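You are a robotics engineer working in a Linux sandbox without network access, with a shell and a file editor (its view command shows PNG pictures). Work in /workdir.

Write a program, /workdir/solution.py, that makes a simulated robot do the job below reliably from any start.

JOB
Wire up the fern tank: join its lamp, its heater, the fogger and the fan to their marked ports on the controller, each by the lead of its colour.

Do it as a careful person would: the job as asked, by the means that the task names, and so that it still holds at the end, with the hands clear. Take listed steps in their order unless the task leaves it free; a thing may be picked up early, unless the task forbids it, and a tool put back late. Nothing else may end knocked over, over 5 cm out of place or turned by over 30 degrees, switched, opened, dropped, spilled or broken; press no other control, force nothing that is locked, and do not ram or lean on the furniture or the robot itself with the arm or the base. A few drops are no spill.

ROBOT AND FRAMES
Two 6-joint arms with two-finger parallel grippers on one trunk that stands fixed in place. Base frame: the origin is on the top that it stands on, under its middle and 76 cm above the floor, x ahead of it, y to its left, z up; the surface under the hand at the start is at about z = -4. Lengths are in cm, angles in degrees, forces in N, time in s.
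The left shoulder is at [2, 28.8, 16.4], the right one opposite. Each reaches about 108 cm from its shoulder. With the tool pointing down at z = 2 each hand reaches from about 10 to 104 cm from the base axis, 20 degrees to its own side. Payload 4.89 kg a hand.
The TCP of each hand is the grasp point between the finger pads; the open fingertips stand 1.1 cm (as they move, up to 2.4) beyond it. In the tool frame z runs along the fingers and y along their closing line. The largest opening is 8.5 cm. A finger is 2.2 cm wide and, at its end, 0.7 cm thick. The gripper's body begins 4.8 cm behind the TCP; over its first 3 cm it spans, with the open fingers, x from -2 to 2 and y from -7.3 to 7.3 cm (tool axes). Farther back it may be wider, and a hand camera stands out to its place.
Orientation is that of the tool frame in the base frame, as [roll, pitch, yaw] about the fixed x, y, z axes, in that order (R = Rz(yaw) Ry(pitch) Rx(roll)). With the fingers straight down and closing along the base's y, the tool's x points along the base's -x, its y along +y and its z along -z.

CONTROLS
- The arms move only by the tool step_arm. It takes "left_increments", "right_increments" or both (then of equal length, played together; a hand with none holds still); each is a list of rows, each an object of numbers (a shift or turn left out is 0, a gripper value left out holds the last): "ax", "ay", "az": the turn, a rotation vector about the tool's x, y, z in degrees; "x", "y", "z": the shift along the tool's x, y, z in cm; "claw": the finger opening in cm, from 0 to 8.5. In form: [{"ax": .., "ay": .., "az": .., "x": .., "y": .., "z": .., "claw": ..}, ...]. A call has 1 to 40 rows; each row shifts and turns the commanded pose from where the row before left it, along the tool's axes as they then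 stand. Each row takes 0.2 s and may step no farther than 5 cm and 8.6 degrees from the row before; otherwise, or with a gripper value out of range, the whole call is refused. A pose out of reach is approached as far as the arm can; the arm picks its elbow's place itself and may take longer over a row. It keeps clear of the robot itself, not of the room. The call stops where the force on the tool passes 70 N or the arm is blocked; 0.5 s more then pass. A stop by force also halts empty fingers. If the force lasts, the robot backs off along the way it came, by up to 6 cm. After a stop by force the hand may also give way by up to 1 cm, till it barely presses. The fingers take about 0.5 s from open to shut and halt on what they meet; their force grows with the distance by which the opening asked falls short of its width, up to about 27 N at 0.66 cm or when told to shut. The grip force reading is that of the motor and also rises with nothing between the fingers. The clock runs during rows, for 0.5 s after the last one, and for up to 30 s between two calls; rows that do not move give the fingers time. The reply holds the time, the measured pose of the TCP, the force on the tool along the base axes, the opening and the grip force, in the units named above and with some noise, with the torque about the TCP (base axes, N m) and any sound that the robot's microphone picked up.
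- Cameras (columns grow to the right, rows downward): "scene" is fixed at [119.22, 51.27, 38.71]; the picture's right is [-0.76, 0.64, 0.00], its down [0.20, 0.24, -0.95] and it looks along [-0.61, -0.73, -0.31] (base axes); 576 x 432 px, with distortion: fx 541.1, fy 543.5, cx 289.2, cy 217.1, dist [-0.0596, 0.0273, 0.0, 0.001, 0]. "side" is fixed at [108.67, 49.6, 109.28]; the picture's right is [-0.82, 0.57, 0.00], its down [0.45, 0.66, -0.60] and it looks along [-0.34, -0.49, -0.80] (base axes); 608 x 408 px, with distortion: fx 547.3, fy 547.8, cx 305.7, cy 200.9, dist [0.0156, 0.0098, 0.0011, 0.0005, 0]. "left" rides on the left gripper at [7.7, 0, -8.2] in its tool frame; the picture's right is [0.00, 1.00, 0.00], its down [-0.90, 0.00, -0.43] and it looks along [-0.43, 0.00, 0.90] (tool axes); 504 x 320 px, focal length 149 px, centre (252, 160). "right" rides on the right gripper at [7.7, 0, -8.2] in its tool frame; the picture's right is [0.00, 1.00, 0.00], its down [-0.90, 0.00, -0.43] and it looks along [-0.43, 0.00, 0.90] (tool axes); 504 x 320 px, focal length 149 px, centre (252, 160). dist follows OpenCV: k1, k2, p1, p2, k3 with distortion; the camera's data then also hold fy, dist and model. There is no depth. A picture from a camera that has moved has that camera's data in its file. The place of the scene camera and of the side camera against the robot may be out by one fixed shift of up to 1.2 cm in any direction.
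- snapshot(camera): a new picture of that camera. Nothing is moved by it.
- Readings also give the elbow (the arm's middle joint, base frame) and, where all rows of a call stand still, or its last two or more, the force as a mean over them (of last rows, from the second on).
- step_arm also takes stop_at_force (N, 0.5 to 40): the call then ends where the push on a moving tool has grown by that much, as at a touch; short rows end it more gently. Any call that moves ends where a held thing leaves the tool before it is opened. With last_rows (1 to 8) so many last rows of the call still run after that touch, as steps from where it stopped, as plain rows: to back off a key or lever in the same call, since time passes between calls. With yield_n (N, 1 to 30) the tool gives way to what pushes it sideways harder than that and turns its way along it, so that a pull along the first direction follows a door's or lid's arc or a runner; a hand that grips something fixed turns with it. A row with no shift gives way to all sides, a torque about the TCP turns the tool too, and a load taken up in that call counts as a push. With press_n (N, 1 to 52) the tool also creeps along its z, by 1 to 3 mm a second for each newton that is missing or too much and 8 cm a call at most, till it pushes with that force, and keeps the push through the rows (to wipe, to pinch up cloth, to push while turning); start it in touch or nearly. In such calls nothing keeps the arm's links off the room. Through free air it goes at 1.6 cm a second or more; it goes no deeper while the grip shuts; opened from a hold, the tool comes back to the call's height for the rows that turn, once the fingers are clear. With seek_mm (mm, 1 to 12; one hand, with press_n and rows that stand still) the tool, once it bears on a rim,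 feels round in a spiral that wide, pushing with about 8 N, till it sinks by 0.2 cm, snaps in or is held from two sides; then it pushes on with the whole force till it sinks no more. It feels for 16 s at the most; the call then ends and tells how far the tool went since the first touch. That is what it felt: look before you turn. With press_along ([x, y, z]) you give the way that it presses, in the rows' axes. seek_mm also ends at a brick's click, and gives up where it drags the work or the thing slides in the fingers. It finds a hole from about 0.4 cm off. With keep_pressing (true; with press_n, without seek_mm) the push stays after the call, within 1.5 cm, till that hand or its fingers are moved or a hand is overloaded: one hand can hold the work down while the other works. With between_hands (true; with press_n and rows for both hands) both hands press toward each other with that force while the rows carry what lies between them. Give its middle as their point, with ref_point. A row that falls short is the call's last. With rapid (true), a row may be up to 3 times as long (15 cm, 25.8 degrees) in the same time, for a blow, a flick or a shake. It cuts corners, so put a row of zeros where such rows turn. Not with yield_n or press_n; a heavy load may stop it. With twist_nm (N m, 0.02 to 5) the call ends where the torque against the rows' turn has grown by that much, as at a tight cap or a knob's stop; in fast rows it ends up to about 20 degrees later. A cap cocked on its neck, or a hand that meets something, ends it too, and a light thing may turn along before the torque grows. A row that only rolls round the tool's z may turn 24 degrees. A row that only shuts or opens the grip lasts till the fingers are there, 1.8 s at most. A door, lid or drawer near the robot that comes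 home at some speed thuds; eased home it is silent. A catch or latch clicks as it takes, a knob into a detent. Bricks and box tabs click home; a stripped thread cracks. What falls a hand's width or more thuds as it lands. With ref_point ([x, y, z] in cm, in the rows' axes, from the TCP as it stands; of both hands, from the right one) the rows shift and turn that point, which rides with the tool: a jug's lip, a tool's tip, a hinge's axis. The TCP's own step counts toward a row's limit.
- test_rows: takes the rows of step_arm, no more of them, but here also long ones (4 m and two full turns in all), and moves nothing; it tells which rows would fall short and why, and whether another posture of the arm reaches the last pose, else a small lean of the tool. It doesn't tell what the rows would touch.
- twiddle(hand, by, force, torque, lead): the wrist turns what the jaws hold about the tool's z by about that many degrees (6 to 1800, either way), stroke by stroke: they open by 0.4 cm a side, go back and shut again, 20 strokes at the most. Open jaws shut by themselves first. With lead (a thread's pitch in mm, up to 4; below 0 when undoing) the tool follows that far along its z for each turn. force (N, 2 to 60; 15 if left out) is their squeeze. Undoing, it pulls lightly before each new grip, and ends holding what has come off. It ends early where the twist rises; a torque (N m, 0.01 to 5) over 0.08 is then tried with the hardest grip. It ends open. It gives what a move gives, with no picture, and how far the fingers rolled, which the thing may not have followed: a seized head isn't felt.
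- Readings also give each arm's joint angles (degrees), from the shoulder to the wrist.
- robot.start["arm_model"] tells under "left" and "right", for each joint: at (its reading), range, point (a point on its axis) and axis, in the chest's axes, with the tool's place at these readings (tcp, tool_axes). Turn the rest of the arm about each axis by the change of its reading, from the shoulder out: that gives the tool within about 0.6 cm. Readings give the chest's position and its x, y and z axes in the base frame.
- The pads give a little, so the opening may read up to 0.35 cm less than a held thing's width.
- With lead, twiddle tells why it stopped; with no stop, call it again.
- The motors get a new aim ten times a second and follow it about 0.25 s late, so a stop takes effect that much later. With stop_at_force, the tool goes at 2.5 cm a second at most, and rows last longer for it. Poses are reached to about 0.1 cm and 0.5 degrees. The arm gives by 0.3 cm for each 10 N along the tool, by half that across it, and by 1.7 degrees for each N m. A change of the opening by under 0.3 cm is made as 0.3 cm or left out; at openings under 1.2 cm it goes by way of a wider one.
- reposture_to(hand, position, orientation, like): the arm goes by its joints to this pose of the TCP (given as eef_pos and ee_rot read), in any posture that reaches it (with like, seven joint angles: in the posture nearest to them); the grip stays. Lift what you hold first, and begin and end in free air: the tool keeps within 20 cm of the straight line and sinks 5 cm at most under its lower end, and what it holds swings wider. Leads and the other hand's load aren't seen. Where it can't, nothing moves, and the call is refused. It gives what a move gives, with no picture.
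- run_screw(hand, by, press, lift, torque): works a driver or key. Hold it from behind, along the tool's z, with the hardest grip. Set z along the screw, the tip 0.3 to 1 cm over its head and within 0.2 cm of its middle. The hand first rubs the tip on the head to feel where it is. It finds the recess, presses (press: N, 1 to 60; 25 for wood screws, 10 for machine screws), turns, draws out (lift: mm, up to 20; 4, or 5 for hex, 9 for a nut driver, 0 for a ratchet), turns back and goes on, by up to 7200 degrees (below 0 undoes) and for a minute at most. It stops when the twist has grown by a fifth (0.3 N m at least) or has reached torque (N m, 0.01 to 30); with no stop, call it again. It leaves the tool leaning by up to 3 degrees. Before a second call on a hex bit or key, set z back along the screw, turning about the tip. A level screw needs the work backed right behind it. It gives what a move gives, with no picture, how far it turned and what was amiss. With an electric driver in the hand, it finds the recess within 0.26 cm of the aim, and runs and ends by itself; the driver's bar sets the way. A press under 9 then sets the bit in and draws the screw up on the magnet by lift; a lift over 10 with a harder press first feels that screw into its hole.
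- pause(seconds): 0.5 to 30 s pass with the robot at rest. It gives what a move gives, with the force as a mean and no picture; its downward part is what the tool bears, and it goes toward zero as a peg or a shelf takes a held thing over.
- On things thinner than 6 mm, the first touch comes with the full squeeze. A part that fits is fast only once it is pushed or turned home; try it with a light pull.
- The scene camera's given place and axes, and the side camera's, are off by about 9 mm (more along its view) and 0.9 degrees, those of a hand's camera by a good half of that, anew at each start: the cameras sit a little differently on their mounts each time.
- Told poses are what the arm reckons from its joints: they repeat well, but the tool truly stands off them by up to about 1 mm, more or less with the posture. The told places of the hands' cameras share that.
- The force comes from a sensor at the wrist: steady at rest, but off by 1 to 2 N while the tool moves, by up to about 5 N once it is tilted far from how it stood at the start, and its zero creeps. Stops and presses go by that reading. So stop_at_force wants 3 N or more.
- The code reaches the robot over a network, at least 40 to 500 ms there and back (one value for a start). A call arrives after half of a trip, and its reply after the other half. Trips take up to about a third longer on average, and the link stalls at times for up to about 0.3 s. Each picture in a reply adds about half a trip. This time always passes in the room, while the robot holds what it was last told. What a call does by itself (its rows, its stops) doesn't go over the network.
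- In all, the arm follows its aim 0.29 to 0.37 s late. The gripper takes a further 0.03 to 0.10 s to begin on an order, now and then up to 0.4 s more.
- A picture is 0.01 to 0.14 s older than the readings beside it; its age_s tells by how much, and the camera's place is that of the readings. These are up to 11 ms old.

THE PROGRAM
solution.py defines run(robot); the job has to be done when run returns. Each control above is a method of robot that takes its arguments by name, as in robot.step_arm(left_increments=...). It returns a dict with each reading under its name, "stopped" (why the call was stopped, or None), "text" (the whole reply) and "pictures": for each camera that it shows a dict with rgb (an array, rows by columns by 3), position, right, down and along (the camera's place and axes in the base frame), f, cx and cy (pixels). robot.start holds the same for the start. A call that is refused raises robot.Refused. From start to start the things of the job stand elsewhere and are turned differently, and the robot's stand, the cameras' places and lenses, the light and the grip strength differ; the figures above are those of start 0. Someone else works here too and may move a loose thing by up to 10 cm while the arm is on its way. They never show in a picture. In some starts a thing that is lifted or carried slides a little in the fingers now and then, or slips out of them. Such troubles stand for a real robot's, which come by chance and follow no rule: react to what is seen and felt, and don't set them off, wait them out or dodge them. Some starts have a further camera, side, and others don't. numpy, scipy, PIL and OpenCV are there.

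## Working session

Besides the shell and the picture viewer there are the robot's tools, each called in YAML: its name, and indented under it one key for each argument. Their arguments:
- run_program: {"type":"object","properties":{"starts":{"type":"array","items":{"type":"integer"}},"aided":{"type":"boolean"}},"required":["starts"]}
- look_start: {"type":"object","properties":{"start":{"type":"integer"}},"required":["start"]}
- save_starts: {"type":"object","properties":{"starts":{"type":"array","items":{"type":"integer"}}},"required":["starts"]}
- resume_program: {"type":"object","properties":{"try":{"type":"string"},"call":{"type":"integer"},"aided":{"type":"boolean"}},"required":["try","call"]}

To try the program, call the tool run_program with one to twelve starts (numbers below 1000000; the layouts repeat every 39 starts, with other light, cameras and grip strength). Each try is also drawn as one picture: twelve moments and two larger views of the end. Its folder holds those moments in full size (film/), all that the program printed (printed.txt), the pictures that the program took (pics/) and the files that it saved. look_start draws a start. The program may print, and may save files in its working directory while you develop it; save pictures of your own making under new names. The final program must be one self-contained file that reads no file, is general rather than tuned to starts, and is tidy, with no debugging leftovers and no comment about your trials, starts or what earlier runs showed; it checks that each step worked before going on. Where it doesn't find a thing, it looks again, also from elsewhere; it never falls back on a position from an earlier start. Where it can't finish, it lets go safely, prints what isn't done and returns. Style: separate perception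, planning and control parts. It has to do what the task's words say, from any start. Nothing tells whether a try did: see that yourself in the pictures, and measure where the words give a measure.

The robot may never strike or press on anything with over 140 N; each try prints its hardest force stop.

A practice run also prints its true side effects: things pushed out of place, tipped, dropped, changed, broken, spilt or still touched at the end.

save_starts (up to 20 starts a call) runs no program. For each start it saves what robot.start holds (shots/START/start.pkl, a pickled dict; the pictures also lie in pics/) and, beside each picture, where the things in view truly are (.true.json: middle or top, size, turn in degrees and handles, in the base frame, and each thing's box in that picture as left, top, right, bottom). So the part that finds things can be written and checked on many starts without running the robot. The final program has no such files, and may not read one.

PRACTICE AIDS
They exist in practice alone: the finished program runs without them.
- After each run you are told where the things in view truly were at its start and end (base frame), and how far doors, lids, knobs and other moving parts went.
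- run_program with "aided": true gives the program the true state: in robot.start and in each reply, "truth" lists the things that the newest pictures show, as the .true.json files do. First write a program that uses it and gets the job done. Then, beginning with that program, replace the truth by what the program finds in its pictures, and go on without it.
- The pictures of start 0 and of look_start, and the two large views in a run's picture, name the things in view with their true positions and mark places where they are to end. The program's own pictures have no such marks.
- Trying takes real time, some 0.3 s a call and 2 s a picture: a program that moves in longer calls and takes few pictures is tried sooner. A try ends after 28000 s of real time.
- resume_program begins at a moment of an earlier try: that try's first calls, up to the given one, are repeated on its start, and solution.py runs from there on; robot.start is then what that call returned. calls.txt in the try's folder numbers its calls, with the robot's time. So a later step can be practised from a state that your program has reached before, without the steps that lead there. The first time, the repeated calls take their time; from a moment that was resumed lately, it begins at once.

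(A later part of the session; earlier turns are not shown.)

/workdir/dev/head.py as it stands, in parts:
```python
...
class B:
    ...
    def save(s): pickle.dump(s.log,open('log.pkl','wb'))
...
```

View /workdir/dev/z.png

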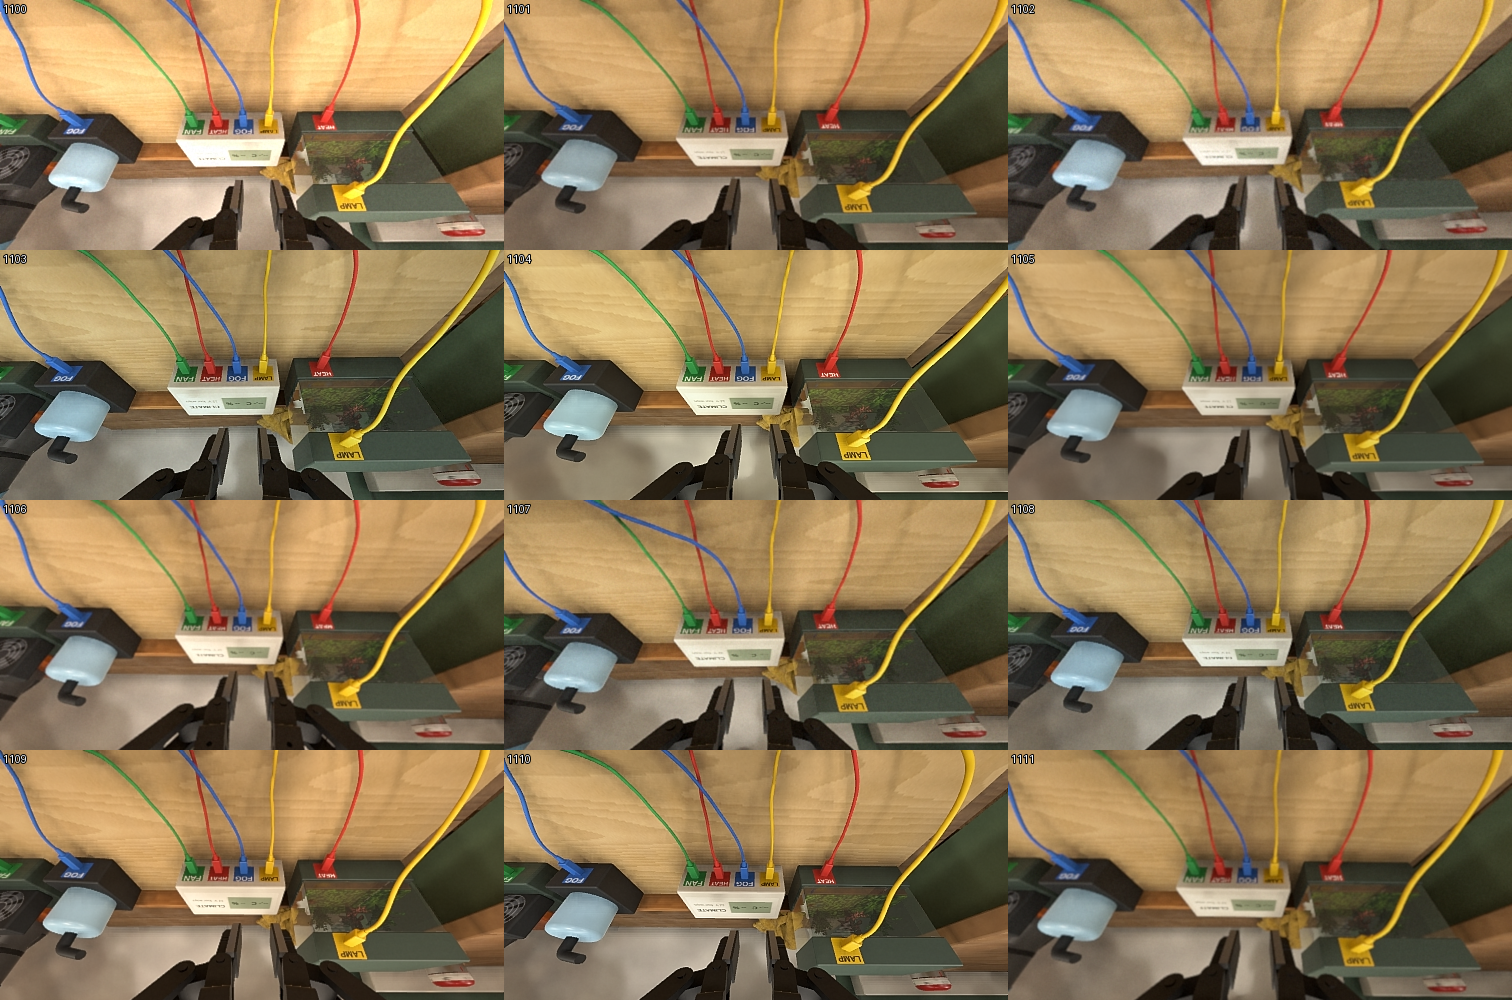

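View /workdir/runs/061_start1107/film.png

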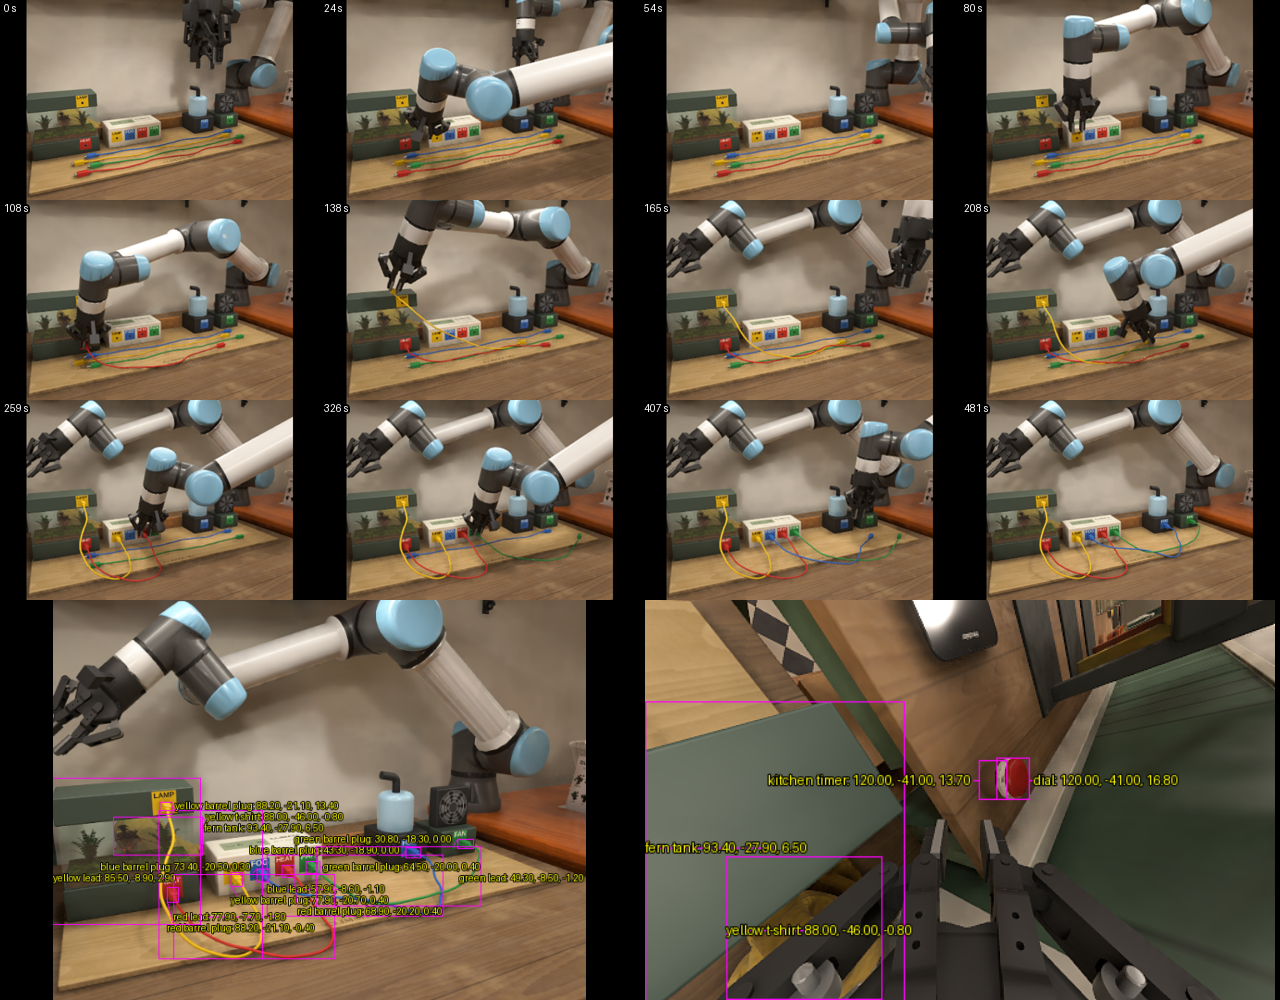

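run_program:
  starts: [1112,1113,1114,1115,1116,1117,1118,1119,1120,1121,1122,1123]
  aided: false

```text
start 1112: the program ran to its end; ended at 502 s after 242 calls; force stops 0; side effects: none; picture: runs/062_start1112/film.png
truly, at the start (base frame, cm): blue lead middle [66.0, -16.8, -2.7]; blue barrel plug middle [92.1, -17.5, -2.3], turned 79.0 degrees; blue barrel plug middle [40.0, -16.1, -2.3], turned -80.0 degrees; yellow lead middle [70.2, -13.4, -2.7]; yellow barrel plug middle [96.2, -14.2, -2.3], turned 82.0 degrees; yellow barrel plug middle [44.1, -12.8, -2.3], turned -80.0 degrees; green lead middle [66.2, -9.9, -2.7]; green barrel plug middle [92.3, -10.7, -2.3], turned 86.0 degrees; green barrel plug middle [40.1, -9.3, -2.3], turned -82.0 degrees; red lead middle [70.3, -6.7, -2.7]; red barrel plug middle [96.4, -7.4, -2.3], turned 85.0 degrees; red barrel plug middle [44.2, -6.0, -2.3], turned -77.0 degrees; airing fan middle [35.3, -25.2, 3.9], turned 179.0 degrees; fogger middle [47.8, -25.5, 6.0], turned 179.0 degrees; climate set board middle [68.0, -18.0, -1.2], turned 179.0 degrees; controller middle [75.8, -26.2, 0.5], turned 179.0 degrees
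truly, at the end (base frame, cm): blue lead middle [63.3, -7.8, -1.5]; blue barrel plug middle [78.2, -19.9, 0.4], turned 178.0 degrees; blue barrel plug middle [48.0, -19.1, 0.0], turned 178.0 degrees; yellow lead middle [89.5, -8.0, 2.9]; yellow barrel plug middle [93.0, -20.3, 13.4], turned -3.0 degrees; yellow barrel plug middle [82.7, -20.0, 0.4], turned 174.0 degrees; green lead middle [53.2, -8.4, -1.7]; green barrel plug middle [69.2, -19.7, 0.4], turned -86.0 degrees; green barrel plug middle [35.5, -18.8, 0.0], turned -18.0 degrees; red lead middle [82.1, -7.1, -1.8]; red barrel plug middle [93.0, -20.3, -0.4], turned -3.0 degrees; red barrel plug middle [73.7, -19.8, 0.4], turned 60.0 degrees; fern tank middle [98.3, -26.9, 6.5], turned 179.0 degrees; dial middle [125.0, -41.0, 16.8], turned to 0.0 degrees (shut 0.0, open 355.0); kitchen timer middle [125.0, -41.0, 13.7], turned -180.0 degrees; yellow t-shirt middle [93.0, -46.0, -0.8], its own corners (two of the hem, then the upper outer ends) [[92.5, -38.1, -3.9], [93.3, -45.3, -3.9], [83.1, -50.9, -3.9], [100.6, -40.5, -3.9]], the middle of its top edge [90.7, -54.3, -3.5], 20% lying open
truly, parts that move: dial turns from 0 (shut) to 355 (open) degrees: 0 at the start, 0 to 0 on the way, 0 at the end
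All four leads are plugged in at both ends.

start 1113: the program ran to its end; ended at 506 s after 257 calls; force stops 0; side effects: none; picture: runs/062_start1113/film.png
truly, at the start (base frame, cm): blue lead middle [66.6, -17.3, -2.7]; blue barrel plug middle [92.7, -17.7, -2.3], turned -74.0 degrees; blue barrel plug middle [40.5, -16.9, -2.3], turned 59.0 degrees; yellow lead middle [70.7, -13.9, -2.7]; yellow barrel plug middle [96.7, -14.4, -2.3], turned -70.0 degrees; yellow barrel plug middle [44.6, -13.6, -2.3], turned 68.0 degrees; green lead middle [66.7, -10.5, -2.7]; green barrel plug middle [92.8, -10.9, -2.3], turned -76.0 degrees; green barrel plug middle [40.6, -10.1, -2.3], turned 79.0 degrees; red lead middle [70.8, -7.2, -2.7]; red barrel plug middle [96.8, -7.6, -2.3], turned 59.0 degrees; red barrel plug middle [44.7, -6.8, -2.3], turned 75.0 degrees; fogger middle [48.7, -25.9, 6.0], turned 177.0 degrees; airing fan middle [36.0, -26.1, 3.9], turned 179.0 degrees; climate set board middle [68.6, -18.6, -1.2], turned 179.0 degrees; controller middle [76.5, -26.7, 0.5], turned 179.0 degrees
truly, at the end (base frame, cm): blue lead middle [64.1, -8.2, -1.6]; blue barrel plug middle [78.9, -20.4, 0.4], turned 179.0 degrees; blue barrel plug middle [49.0, -19.7, 0.0], turned 178.0 degrees; yellow lead middle [89.9, -8.2, 2.9]; yellow barrel plug middle [93.6, -20.4, 13.4], turned -3.0 degrees; yellow barrel plug middle [83.3, -20.4, 0.4], turned 178.0 degrees; green lead middle [53.4, -9.2, -1.7]; green barrel plug middle [69.9, -20.2, 0.4], turned -135.0 degrees; green barrel plug middle [36.1, -19.7, 0.0], turned 22.0 degrees; red lead middle [82.6, -7.5, -1.8]; red barrel plug middle [93.6, -20.5, -0.4], turned -3.0 degrees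; red barrel plug middle [74.4, -20.3, 0.4], turned 25.0 degrees; fern tank middle [99.0, -27.1, 6.5], turned 179.0 degrees; dial middle [125.0, -41.0, 16.8], turned to 0.0 degrees (shut 0.0, open 355.0); kitchen timer middle [125.0, -41.0, 13.7], turned -180.0 degrees; yellow t-shirt middle [92.9, -46.0, -0.8], its own corners (two of the hem, then the upper outer ends) [[92.5, -38.1, -3.9], [93.3, -45.3, -3.9], [83.1, -50.9, -3.9], [100.6, -40.5, -3.9]], the middle of its top edge [90.7, -54.4, -3.5], 20% lying open
truly, parts that move: dial turns from 0 (shut) to 355 (open) degrees: 0 at the start, 0 to 0 on the way, 0 at the end
Taking the yellow lead again: the plug needs a better grasp.
All four leads are plugged in at both ends.

start 1114: the program ran to its end; ended at 449 s after 240 calls; force stops 0; side effects: none; picture: runs/062_start1114/film.png
truly, at the start (base frame, cm): blue lead middle [66.7, -17.4, -2.7]; blue barrel plug middle [92.8, -18.8, -2.3], turned 77.0 degrees; blue barrel plug middle [40.7, -16.0, -2.3], turned -82.0 degrees; yellow lead middle [71.0, -14.1, -2.7]; yellow barrel plug middle [97.0, -15.6, -2.3], turned 81.0 degrees; yellow barrel plug middle [44.9, -12.8, -2.3], turned -82.0 degrees; green lead middle [67.1, -10.5, -2.7]; green barrel plug middle [93.1, -12.0, -2.3], turned 85.0 degrees; green barrel plug middle [41.1, -9.2, -2.3], turned -84.0 degrees; red lead middle [71.3, -7.4, -2.7]; red barrel plug middle [97.3, -8.8, -2.3], turned 83.0 degrees; red barrel plug middle [45.2, -6.0, -2.3], turned -79.0 degrees; airing fan middle [35.8, -24.9, 3.9], turned 177.0 degrees; fogger middle [48.3, -25.6, 6.0], turned 177.0 degrees; climate set board middle [68.7, -18.7, -1.2], turned 177.0 degrees
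truly, at the end (base frame, cm): blue lead middle [64.1, -8.3, -1.5]; blue barrel plug middle [78.8, -20.8, 0.4], turned 177.0 degrees; blue barrel plug middle [48.6, -19.2, 0.0], turned 177.0 degrees; yellow lead middle [90.6, -9.2, 3.0]; yellow barrel plug middle [93.6, -21.6, 13.4], turned -4.0 degrees; yellow barrel plug middle [83.3, -21.1, 0.4], turned 175.0 degrees; green lead middle [53.9, -8.7, -1.7]; green barrel plug middle [69.9, -20.4, 0.4], turned -26.0 degrees; green barrel plug middle [36.2, -18.6, 0.0], turned -15.0 degrees; red lead middle [83.0, -8.2, -1.8]; red barrel plug middle [93.6, -21.6, -0.4], turned -4.0 degrees; red barrel plug middle [74.3, -20.6, 0.4], turned 133.0 degrees; fern tank middle [98.7, -28.3, 6.5], turned 177.0 degrees; dial middle [125.0, -41.0, 16.8], turned to 0.0 degrees (shut 0.0, open 355.0); kitchen timer middle [125.0, -41.0, 13.7], turned -180.0 degrees; yellow t-shirt middle [92.9, -46.0, -0.8], its own corners (two of the hem, then the upper outer ends) [[92.5, -38.1, -3.9], [93.3, -45.3, -3.9], [83.1, -50.9, -3.9], [100.6, -40.5, -3.9]], the middle of its top edge [90.7, -54.4, -3.5], 20% lying open
truly, parts that move: kitchen scale tare button slides from 0 (shut) to 2 (open) mm: -0 at the start, -0 to -0 on the way, -0 at the end; dial turns from 0 (shut) to 355 (open) degrees: 0 at the start, 0 to 0 on the way, 0 at the end
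All four leads are plugged in at both ends.

start 1115: the program ran to its end; ended at 520 s after 242 calls; force stops 0; side effects: none; picture: runs/062_start1115/film.png
truly, at the start (base frame, cm): blue lead middle [67.6, -16.6, -2.7]; blue barrel plug middle [93.7, -17.8, -2.3], turned 75.0 degrees; blue barrel plug middle [41.6, -15.4, -2.3], turned -80.0 degrees; yellow lead middle [71.8, -13.3, -2.7]; yellow barrel plug middle [97.8, -14.6, -2.3], turned 79.0 degrees; yellow barrel plug middle [45.7, -12.2, -2.3], turned -80.0 degrees; green lead middle [67.9, -9.8, -2.7]; green barrel plug middle [94.0, -11.0, -2.3], turned 84.0 degrees; green barrel plug middle [41.9, -8.6, -2.3], turned -82.0 degrees; red lead middle [72.1, -6.6, -2.7]; red barrel plug middle [98.1, -7.8, -2.3], turned 83.0 degrees; red barrel plug middle [46.0, -5.4, -2.3], turned -76.0 degrees; fogger middle [49.4, -24.9, 6.0], turned 176.0 degrees; airing fan middle [36.7, -24.4, 3.9], turned 177.0 degrees; climate set board middle [69.6, -17.9, -1.2], turned 177.0 degrees; controller middle [77.2, -26.3, 0.5], turned 177.0 degrees
truly, at the end (base frame, cm): blue lead middle [65.4, -7.5, -1.6]; blue barrel plug middle [79.8, -20.0, 0.4], turned 177.0 degrees; blue barrel plug middle [49.9, -18.5, 0.0], turned 176.0 degrees; yellow lead middle [91.4, -8.2, 3.0]; yellow barrel plug middle [94.5, -20.6, 13.4], turned -3.0 degrees; yellow barrel plug middle [84.2, -20.2, 0.4], turned 172.0 degrees; green lead middle [54.7, -8.1, -1.8]; green barrel plug middle [70.8, -19.6, 0.4], turned -126.0 degrees; green barrel plug middle [37.0, -18.0, 0.0], turned 70.0 degrees; red lead middle [83.9, -7.3, -1.8]; red barrel plug middle [94.5, -20.6, -0.4], turned -4.0 degrees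; red barrel plug middle [75.2, -19.8, 0.4], turned 71.0 degrees; fern tank middle [99.7, -27.3, 6.5], turned 177.0 degrees; dial middle [125.0, -41.0, 16.8], turned to 0.0 degrees (shut 0.0, open 355.0); kitchen timer middle [125.0, -41.0, 13.7], turned -180.0 degrees; yellow t-shirt middle [92.9, -46.0, -0.8], its own corners (two of the hem, then the upper outer ends) [[92.5, -38.1, -3.9], [93.3, -45.3, -3.9], [83.1, -50.9, -3.9], [100.6, -40.5, -3.9]], the middle of its top edge [90.7, -54.4, -3.5], 20% lying open
truly, parts that move: dial turns from 0 (shut) to 355 (open) degrees: 0 at the start, 0 to 0 on the way, 0 at the end
All four leads are plugged in at both ends.

start 1116: the program ran to its end; ended at 475 s after 253 calls; force stops 0; side effects: none; picture: runs/062_start1116/film.png
truly, at the start (base frame, cm): blue lead middle [66.0, -16.8, -2.7]; blue barrel plug middle [92.1, -17.1, -2.3], turned 29.0 degrees; blue barrel plug middle [39.9, -16.4, -2.3], turned -62.0 degrees; yellow lead middle [70.1, -13.4, -2.7]; yellow barrel plug middle [96.1, -13.8, -2.3], turned 64.0 degrees; yellow barrel plug middle [44.0, -13.1, -2.3], turned -53.0 degrees; green lead middle [66.1, -9.9, -2.7]; green barrel plug middle [92.1, -10.3, -2.3], turned 80.0 degrees; green barrel plug middle [40.0, -9.6, -2.3], turned -14.0 degrees; red lead middle [70.1, -6.6, -2.7]; red barrel plug middle [96.2, -7.0, -2.3], turned 82.0 degrees; red barrel plug middle [44.0, -6.3, -2.3], turned 6.0 degrees; fogger middle [48.0, -25.5, 6.0], turned 177.0 degrees; airing fan middle [35.4, -25.5, 3.9], turned 179.0 degrees; climate set board middle [68.0, -18.0, -1.2], turned 179.0 degrees; controller middle [75.9, -26.1, 0.5], turned 179.0 degrees
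truly, at the end (base frame, cm): blue lead middle [63.1, -7.8, -1.5]; blue barrel plug middle [78.2, -19.8, 0.4], turned 179.0 degrees; blue barrel plug middle [48.0, -19.3, 0.0], turned 179.0 degrees; yellow lead middle [89.5, -7.7, 2.9]; yellow barrel plug middle [92.9, -19.9, 13.4], turned -3.0 degrees; yellow barrel plug middle [82.7, -19.8, 0.4], turned 175.0 degrees; green lead middle [52.7, -8.6, -1.8]; green barrel plug middle [69.2, -19.7, 0.4], turned -54.0 degrees; green barrel plug middle [35.4, -19.2, -0.1], turned 98.0 degrees; red lead middle [82.7, -6.8, -1.8]; red barrel plug middle [92.9, -19.9, -0.4], turned -2.0 degrees; red barrel plug middle [73.7, -19.7, 0.4], turned 151.0 degrees; fern tank middle [98.4, -26.4, 6.5], turned 179.0 degrees; dial middle [125.0, -41.0, 16.8], turned to 0.0 degrees (shut 0.0, open 355.0); kitchen timer middle [125.0, -41.0, 13.7], turned -180.0 degrees; yellow t-shirt middle [92.9, -46.0, -0.8], its own corners (two of the hem, then the upper outer ends) [[92.5, -38.1, -3.9], [93.3, -45.3, -3.9], [83.1, -50.9, -3.9], [100.6, -40.5, -3.9]], the middle of its top edge [90.7, -54.4, -3.5], 20% lying open
truly, parts that move: dial turns from 0 (shut) to 355 (open) degrees: 0 at the start, 0 to 0 on the way, 0 at the end
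Taking the yellow lead again: the plug needs a better grasp.
All four leads are plugged in at both ends.

start 1117: the program ran to its end; ended at 476 s after 250 calls; force stops 0; side effects: none; picture: runs/062_start1117/film.png
truly, at the start (base frame, cm): blue lead middle [67.9, -16.9, -2.7]; blue barrel plug middle [93.9, -18.6, -2.3], turned 75.0 degrees; blue barrel plug middle [41.9, -15.3, -2.3], turned -82.0 degrees; yellow lead middle [72.1, -13.7, -2.7]; yellow barrel plug middle [98.1, -15.4, -2.3], turned 79.0 degrees; yellow barrel plug middle [46.1, -12.1, -2.3], turned -81.0 degrees; green lead middle [68.3, -10.1, -2.7]; green barrel plug middle [94.3, -11.8, -2.3], turned 83.0 degrees; green barrel plug middle [42.3, -8.5, -2.3], turned -83.0 degrees; red lead middle [72.5, -7.0, -2.7]; red barrel plug middle [98.5, -8.6, -2.3], turned 82.0 degrees; red barrel plug middle [46.5, -5.4, -2.3], turned -77.0 degrees; fogger middle [49.5, -24.9, 6.0], turned 175.0 degrees; airing fan middle [36.9, -24.2, 3.9], turned 176.0 degrees; climate set board middle [69.8, -18.2, -1.2], turned 176.0 degrees; controller middle [77.3, -26.7, 0.5], turned 176.0 degrees
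truly, at the end (base frame, cm): blue lead middle [65.0, -7.9, -1.5]; blue barrel plug middle [80.0, -20.5, 0.4], turned 176.0 degrees; blue barrel plug middle [49.9, -18.6, 0.0], turned 176.0 degrees; yellow lead middle [92.1, -9.0, 3.1]; yellow barrel plug middle [94.7, -21.4, 13.4], turned -6.0 degrees; yellow barrel plug middle [84.4, -20.8, 0.4], turned 174.0 degrees; green lead middle [54.4, -8.0, -1.8]; green barrel plug middle [70.8, -19.9, 0.4], turned -132.0 degrees; green barrel plug middle [37.2, -17.8, 0.0], turned 175.0 degrees; red lead middle [84.4, -7.9, -1.8]; red barrel plug middle [94.7, -21.4, -0.4], turned -5.0 degrees; red barrel plug middle [75.5, -20.2, 0.4], turned 35.0 degrees; fern tank middle [99.8, -28.2, 6.5], turned 176.0 degrees; dial middle [125.0, -41.0, 16.8], turned to 0.0 degrees (shut 0.0, open 355.0); kitchen timer middle [125.0, -41.0, 13.7], turned -180.0 degrees; yellow t-shirt middle [92.9, -46.0, -0.8], its own corners (two of the hem, then the upper outer ends) [[92.5, -38.1, -3.9], [93.3, -45.3, -3.9], [83.1, -50.9, -3.9], [100.6, -40.5, -3.9]], the middle of its top edge [90.7, -54.4, -3.5], 20% lying open
truly, parts that move: dial turns from 0 (shut) to 355 (open) degrees: 0 at the start, 0 to 0 on the way, 0 at the end
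All four leads are plugged in at both ends.

start 1118: the program ran to its end; ended at 463 s after 261 calls; force stops 0; side effects: none; picture: runs/062_start1118/film.png
truly, at the start (base frame, cm): blue lead middle [61.2, -22.4, -2.7]; blue barrel plug middle [87.2, -22.2, -2.3], turned 81.0 degrees; blue barrel plug middle [35.1, -22.7, -2.3], turned -78.0 degrees; yellow lead middle [65.2, -19.0, -2.7]; yellow barrel plug middle [91.2, -18.8, -2.3], turned 84.0 degrees; yellow barrel plug middle [39.1, -19.2, -2.3], turned -78.0 degrees; green lead middle [61.1, -15.6, -2.7]; green barrel plug middle [87.2, -15.4, -2.3], turned 88.0 degrees; green barrel plug middle [35.0, -15.9, -2.3], turned -80.0 degrees; red lead middle [65.1, -12.2, -2.7]; red barrel plug middle [91.2, -12.0, -2.3], turned 87.0 degrees; red barrel plug middle [39.0, -12.4, -2.3], turned -75.0 degrees; fogger middle [43.2, -31.8, 6.0], turned -180.0 degrees; airing fan middle [30.7, -31.9, 3.9], turned -180.0 degrees; climate set board middle [63.2, -23.6, -1.2], turned -180.0 degrees; controller middle [71.2, -31.6, 0.5], turned -180.0 degrees
truly, at the end (base frame, cm): blue lead middle [57.9, -13.6, -1.5]; blue barrel plug middle [73.4, -25.2, 0.4], turned -179.0 degrees; blue barrel plug middle [43.2, -25.4, 0.0], turned -179.0 degrees; yellow lead middle [84.4, -12.3, 3.8]; yellow barrel plug middle [88.2, -25.0, 13.4], turned -7.0 degrees; yellow barrel plug middle [78.0, -25.1, 0.4], turned -179.0 degrees; green lead middle [47.7, -14.6, -1.8]; green barrel plug middle [64.5, -25.2, 0.4], turned -157.0 degrees; green barrel plug middle [30.7, -25.5, 0.0], turned 130.0 degrees; red lead middle [76.5, -12.3, -1.8]; red barrel plug middle [88.2, -25.0, -0.4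], turned -64.0 degrees; red barrel plug middle [69.0, -25.2, 0.4], turned 32.0 degrees; fern tank middle [93.8, -31.4, 6.5], turned -179.0 degrees; dial middle [120.0, -46.0, 16.8], turned to 0.0 degrees (shut 0.0, open 355.0); kitchen timer middle [120.0, -46.0, 13.7], turned -180.0 degrees; yellow t-shirt middle [88.0, -51.0, -0.8], its own corners (two of the hem, then the upper outer ends) [[87.5, -43.1, -3.9], [88.3, -50.3, -3.9], [78.1, -55.9, -3.9], [95.6, -45.5, -3.9]], the middle of its top edge [85.7, -59.3, -3.5], 20% lying open
truly, parts that move: dial turns from 0 (shut) to 355 (open) degrees: 0 at the start, 0 to 0 on the way, 0 at the end
Taking the yellow lead again: the plug needs a better grasp.
All four leads are plugged in at both ends.

start 1119: the program ran to its end; ended at 479 s after 259 calls; force stops 0; side effects: none; picture: runs/062_start1119/film.png
truly, at the start (base frame, cm): blue lead middle [61.3, -17.3, -2.7]; blue barrel plug middle [87.3, -18.5, -2.3], turned 78.0 degrees; blue barrel plug middle [35.2, -16.1, -2.3], turned -81.0 degrees; yellow lead middle [65.5, -14.1, -2.7]; yellow barrel plug middle [91.5, -15.3, -2.3], turned 81.0 degrees; yellow barrel plug middle [39.4, -12.9, -2.3], turned -81.0 degrees; green lead middle [61.6, -10.5, -2.7]; green barrel plug middle [87.6, -11.7, -2.3], turned 85.0 degrees; green barrel plug middle [35.5, -9.3, -2.3], turned -84.0 degrees; red lead middle [65.7, -7.3, -2.7]; red barrel plug middle [91.8, -8.5, -2.3], turned 84.0 degrees; red barrel plug middle [39.7, -6.1, -2.3], turned -78.0 degrees; fogger middle [42.9, -25.7, 6.0], turned 177.0 degrees; airing fan middle [30.4, -25.1, 3.9], turned 177.0 degrees; climate set board middle [63.2, -18.6, -1.2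], turned 177.0 degrees; controller middle [70.8, -27.0, 0.5], turned 177.0 degrees
truly, at the end (base frame, cm): blue lead middle [58.7, -8.3, -1.5]; blue barrel plug middle [73.4, -20.7, 0.4], turned 178.0 degrees; blue barrel plug middle [43.2, -19.3, 0.0], turned 177.0 degrees; yellow lead middle [85.4, -8.5, 3.8]; yellow barrel plug middle [88.1, -21.3, 13.4], turned -6.0 degrees; yellow barrel plug middle [77.9, -20.9, 0.4], turned 177.0 degrees; green lead middle [48.2, -8.8, -1.7]; green barrel plug middle [64.4, -20.3, 0.4], turned -158.0 degrees; green barrel plug middle [30.7, -18.8, 0.0], turned -88.0 degrees; red lead middle [77.3, -8.0, -1.8]; red barrel plug middle [88.1, -21.3, -0.4], turned -8.0 degrees; red barrel plug middle [68.9, -20.5, 0.4], turned 15.0 degrees; fern tank middle [93.3, -28.0, 6.5], turned 177.0 degrees; dial middle [120.0, -41.0, 16.8], turned to 0.0 degrees (shut 0.0, open 355.0); kitchen timer middle [120.0, -41.0, 13.7], turned -180.0 degrees; yellow t-shirt middle [88.0, -46.0, -0.8], its own corners (two of the hem, then the upper outer ends) [[87.5, -38.1, -3.9], [88.3, -45.3, -3.9], [78.1, -50.9, -3.9], [95.6, -40.5, -3.9]], the middle of its top edge [85.7, -54.3, -3.5], 20% lying open
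truly, parts that move: kitchen scale tare button slides from 0 (shut) to 2 (open) mm: -0 at the start, -0 to -0 on the way, -0 at the end; dial turns from 0 (shut) to 355 (open) degrees: 0 at the start, 0 to 0 on the way, 0 at the end
Taking the yellow lead again: the plug needs a better grasp.
All four leads are plugged in at both ends.

start 1120: the program ran to its end; ended at 528 s after 259 calls; force stops 0; side effects: none; picture: runs/062_start1120/film.png
truly, at the start (base frame, cm): blue lead middle [62.3, -16.6, -2.7]; blue barrel plug middle [88.3, -17.9, -2.3], turned 78.0 degrees; blue barrel plug middle [36.2, -15.4, -2.3], turned -81.0 degrees; yellow lead middle [66.5, -13.4, -2.7]; yellow barrel plug middle [92.5, -14.7, -2.3], turned 81.0 degrees; yellow barrel plug middle [40.4, -12.2, -2.3], turned -81.0 degrees; green lead middle [62.6, -9.8, -2.7]; green barrel plug middle [88.7, -11.1, -2.3], turned 85.0 degrees; green barrel plug middle [36.6, -8.6, -2.3], turned -84.0 degrees; red lead middle [66.8, -6.6, -2.7]; red barrel plug middle [92.8, -7.9, -2.3], turned 83.0 degrees; red barrel plug middle [40.7, -5.4, -2.3], turned -78.0 degrees; fogger middle [43.9, -25.0, 6.0], turned 177.0 degrees; airing fan middle [31.4, -24.4, 3.9], turned 177.0 degrees; climate set board middle [64.2, -17.9, -1.2], turned 177.0 degrees; controller middle [71.8, -26.3, 0.5], turned 177.0 degrees
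truly, at the end (base frame, cm): blue lead middle [58.8, -8.2, -1.0]; blue barrel plug middle [74.4, -20.0, 0.4], turned 166.0 degrees; blue barrel plug middle [44.2, -18.6, 0.0], turned 5.0 degrees; yellow lead middle [86.3, -8.4, 2.9]; yellow barrel plug middle [89.1, -20.7, 13.4], turned -4.0 degrees; yellow barrel plug middle [78.9, -20.2, 0.4], turned 76.0 degrees; green lead middle [50.3, -8.2, -1.2]; green barrel plug middle [65.4, -19.6, 0.4], turned -112.0 degrees; green barrel plug middle [31.7, -18.0, 0.0], turned -156.0 degrees; red lead middle [78.7, -7.3, -1.8]; red barrel plug middle [89.1, -20.7, -0.4], turned -6.0 degrees; red barrel plug middle [69.9, -19.8, 0.4], turned 28.0 degrees; fern tank middle [94.3, -27.4, 6.5], turned 177.0 degrees; dial middle [120.0, -41.0, 16.8], turned to 0.0 degrees (shut 0.0, open 355.0); kitchen timer middle [120.0, -41.0, 13.7], turned -180.0 degrees; yellow t-shirt middle [87.9, -46.0, -0.8], its own corners (two of the hem, then the upper outer ends) [[87.5, -38.1, -3.9], [88.3, -45.3, -3.9], [78.1, -50.9, -3.9], [95.6, -40.5, -3.9]], the middle of its top edge [85.7, -54.4, -3.5], 20% lying open
truly, parts that move: kitchen scale tare button slides from 0 (shut) to 2 (open) mm: -0 at the start, -0 to -0 on the way, -0 at the end; dial turns from 0 (shut) to 355 (open) degrees: 0 at the start, 0 to 0 on the way, 0 at the end
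Taking the yellow lead again: the plug needs a better grasp.
All four leads are plugged in at both ends.

start 1121: the program ran to its end; ended at 520 s after 257 calls; force stops 0; side effects: none; picture: runs/062_start1121/film.png
truly, at the start (base frame, cm): blue lead middle [62.9, -16.3, -2.7]; blue barrel plug middle [89.0, -17.1, -2.3], turned 78.0 degrees; blue barrel plug middle [36.9, -15.5, -2.3], turned -80.0 degrees; yellow lead middle [67.1, -13.0, -2.7]; yellow barrel plug middle [93.1, -13.8, -2.3], turned 82.0 degrees; yellow barrel plug middle [41.0, -12.2, -2.3], turned -80.0 degrees; green lead middle [63.1, -9.5, -2.7]; green barrel plug middle [89.2, -10.3, -2.3], turned 86.0 degrees; green barrel plug middle [37.1, -8.7, -2.3], turned -83.0 degrees; red lead middle [67.2, -6.2, -2.7]; red barrel plug middle [93.3, -7.0, -2.3], turned 84.0 degrees; red barrel plug middle [41.2, -5.4, -2.3], turned -77.0 degrees; airing fan middle [32.2, -24.6, 3.9], turned 178.0 degrees; fogger middle [44.7, -24.9, 6.0], turned 178.0 degrees; climate set board middle [64.9, -17.6, -1.2], turned 178.0 degrees; controller middle [72.7, -25.8, 0.5], turned 178.0 degrees
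truly, at the end (base frame, cm): blue lead middle [60.2, -7.3, -1.5]; blue barrel plug middle [75.1, -19.5, 0.4], turned 178.0 degrees; blue barrel plug middle [44.9, -18.6, 0.0], turned 178.0 degrees; yellow lead middle [86.7, -7.7, 2.9]; yellow barrel plug middle [89.9, -19.9, 13.4], turned -5.0 degrees; yellow barrel plug middle [79.6, -19.6, 0.4], turned 67.0 degrees; green lead middle [49.9, -7.9, -1.7]; green barrel plug middle [66.1, -19.2, 0.4], turned -95.0 degrees; green barrel plug middle [32.4, -18.2, 0.0], turned -177.0 degrees; red lead middle [79.2, -6.7, -1.8]; red barrel plug middle [89.9, -19.9, -0.4], turned -5.0 degrees; red barrel plug middle [70.6, -19.4, 0.4], turned 50.0 degrees; fern tank middle [95.2, -26.5, 6.5], turned 178.0 degrees; dial middle [120.0, -41.0, 16.8], turned to 0.0 degrees (shut 0.0, open 355.0); kitchen timer middle [120.0, -41.0, 13.7], turned -180.0 degrees; yellow t-shirt middle [87.9, -46.0, -0.8], its own corners (two of the hem, then the upper outer ends) [[87.5, -38.1, -3.9], [88.3, -45.3, -3.9], [78.1, -50.9, -3.9], [95.6, -40.5, -3.9]], the middle of its top edge [85.7, -54.4, -3.5], 20% lying open
truly, parts that move: kitchen scale tare button slides from 0 (shut) to 2 (open) mm: -0 at the start, -0 to -0 on the way, -0 at the end; dial turns from 0 (shut) to 355 (open) degrees: 0 at the start, 0 to 0 on the way, 0 at the end
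Taking the yellow lead again: the plug needs a better grasp.
All four leads are plugged in at both ends.

start 1122: the program ran to its end; ended at 431 s after 240 calls; force stops 0; side effects: none; picture: runs/062_start1122/film.png
truly, at the start (base frame, cm): blue lead middle [65.5, -18.0, -2.7]; blue barrel plug middle [91.6, -18.0, -2.3], turned 61.0 degrees; blue barrel plug middle [39.4, -18.0, -2.3], turned -71.0 degrees; yellow lead middle [69.5, -14.5, -2.7]; yellow barrel plug middle [95.6, -14.6, -2.3], turned 70.0 degrees; yellow barrel plug middle [43.4, -14.6, -2.3], turned -67.0 degrees; green lead middle [65.5, -11.2, -2.7]; green barrel plug middle [91.6, -11.2, -2.3], turned 78.0 degrees; green barrel plug middle [39.4, -11.2, -2.3], turned -65.0 degrees; red lead middle [69.5, -7.8, -2.7]; red barrel plug middle [95.6, -7.8, -2.3], turned 82.0 degrees; red barrel plug middle [43.4, -7.8, -2.3], turned -51.0 degrees; fogger middle [47.7, -26.9, 6.0], turned 178.0 degrees; airing fan middle [35.0, -27.2, 3.9], turned -180.0 degrees; climate set board middle [67.5, -19.2, -1.2], turned -180.0 degrees; controller middle [75.5, -27.2, 0.5], turned -180.0 degrees
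truly, at the end (base frame, cm): blue lead middle [62.8, -8.9, -1.6]; blue barrel plug middle [77.8, -20.8, 0.4], turned -180.0 degrees; blue barrel plug middle [47.9, -20.7, 0.0], turned 179.0 degrees; yellow lead middle [88.6, -8.6, 2.9]; yellow barrel plug middle [92.5, -20.8, 13.4], turned -3.0 degrees; yellow barrel plug middle [82.3, -20.8, 0.4], turned 175.0 degrees; green lead middle [52.0, -10.1, -1.8]; green barrel plug middle [68.8, -20.8, 0.4], turned -152.0 degrees; green barrel plug middle [35.0, -20.8, 0.0], turned -2.0 degrees; red lead middle [81.3, -7.9, -1.8]; red barrel plug middle [92.5, -20.8, -0.4], turned -2.0 degrees; red barrel plug middle [73.3, -20.8, 0.4], turned 79.0 degrees; fern tank middle [98.0, -27.2, 6.5], turned -180.0 degrees; dial middle [125.0, -41.0, 16.8], turned to 0.0 degrees (shut 0.0, open 355.0); kitchen timer middle [125.0, -41.0, 13.7], turned -180.0 degrees; yellow t-shirt middle [92.9, -46.0, -0.8], its own corners (two of the hem, then the upper outer ends) [[92.5, -38.1, -3.9], [93.3, -45.3, -3.9], [83.1, -50.9, -3.9], [100.6, -40.5, -3.9]], the middle of its top edge [90.7, -54.4, -3.5], 20% lying open
truly, parts that move: dial turns from 0 (shut) to 355 (open) degrees: 0 at the start, 0 to 0 on the way, 0 at the end
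All four leads are plugged in at both ends.

start 1123: the program ran to its end; ended at 515 s after 257 calls; force stops 0; side effects: none; picture: runs/062_start1123/film.png
truly, at the start (base frame, cm): blue lead middle [65.5, -18.0, -2.7]; blue barrel plug middle [91.6, -18.0, -2.3], turned 42.0 degrees; blue barrel plug middle [39.4, -18.0, -2.3], turned -64.0 degrees; yellow lead middle [69.5, -14.5, -2.7]; yellow barrel plug middle [95.6, -14.6, -2.3], turned 61.0 degrees; yellow barrel plug middle [43.4, -14.6, -2.3], turned -57.0 degrees; green lead middle [65.5, -11.2, -2.7]; green barrel plug middle [91.6, -11.2, -2.3], turned 73.0 degrees; green barrel plug middle [39.4, -11.2, -2.3], turned -42.0 degrees; red lead middle [69.5, -7.8, -2.7]; red barrel plug middle [95.6, -7.8, -2.3], turned 80.0 degrees; red barrel plug middle [43.4, -7.8, -2.3], turned -21.0 degrees; fogger middle [47.7, -26.9, 6.0], turned 178.0 degrees; airing fan middle [35.0, -27.2, 3.9], turned -180.0 degrees; climate set board middle [67.5, -19.2, -1.2], turned -180.0 degrees; controller middle [75.5, -27.2, 0.5], turned -180.0 degrees
truly, at the end (base frame, cm): blue lead middle [62.7, -8.9, -1.6]; blue barrel plug middle [77.7, -20.8, 0.4], turned -180.0 degrees; blue barrel plug middle [47.9, -20.7, 0.0], turned 179.0 degrees; yellow lead middle [88.9, -8.6, 3.0]; yellow barrel plug middle [92.5, -20.8, 13.4], turned -2.0 degrees; yellow barrel plug middle [82.2, -20.8, 0.4], turned 177.0 degrees; green lead middle [52.2, -10.0, -1.8]; green barrel plug middle [68.7, -20.8, 0.4], turned -60.0 degrees; green barrel plug middle [35.0, -20.8, 0.0], turned 76.0 degrees; red lead middle [81.3, -7.9, -1.8]; red barrel plug middle [92.5, -20.8, -0.4], turned -1.0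 degrees; red barrel plug middle [73.2, -20.8, 0.4], turned 90.0 degrees; fern tank middle [98.0, -27.2, 6.5], turned 180.0 degrees; dial middle [125.0, -41.0, 16.8], turned to 0.0 degrees (shut 0.0, open 355.0); kitchen timer middle [125.0, -41.0, 13.7], turned -180.0 degrees; yellow t-shirt middle [92.9, -46.0, -0.8], its own corners (two of the hem, then the upper outer ends) [[92.5, -38.1, -3.9], [93.3, -45.3, -3.9], [83.1, -50.9, -3.9], [100.6, -40.5, -3.9]], the middle of its top edge [90.7, -54.4, -3.5], 20% lying open
truly, parts that move: dial turns from 0 (shut) to 355 (open) degrees: 0 at the start, 0 to 0 on the way, 0 at the end
Taking the yellow lead again: the plug needs a better grasp.
All four leads are plugged in at both ends.
```

```bash
cd /workdir && head -5 runs/062_start1112/calls.txt | cut -c1-200; grep -il -E "thud|pop|leant" runs/06[12]_*/calls.txt runs/06[12]_*/printed.txt; python - <<'EOF'
import glob
from PIL import Image,ImageDraw
ims=[]
for d in sorted(glob.glob('runs/062_start*')):
    f=sorted(glob.glob(d+'/film/11_*'))[0];a=Image.open(f).convert('RGB');w,h=a.size
    a=a.crop((0,int(h*.36),w,int(h*.94))).resize((500,int(500*h*.58/w)))
    ImageDraw.Draw(a).text((3,3),d[-4:],fill='white',stroke_width=1,stroke_fill='black');ims.append(a)
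h=max(i.height for i in ims);M=Image.new('RGB',(1500,h*4))
for k,i in enumerate(ims): M.paste(i,((k%3)*500,(k//3)*h))
M.save('dev/z.png')
EOF
```

```text
1 3.8 s step_arm
2 4.9 s step_arm
3 5.2 s snapshot
4 6.8 s step_arm
5 7.1 s snapshot
```

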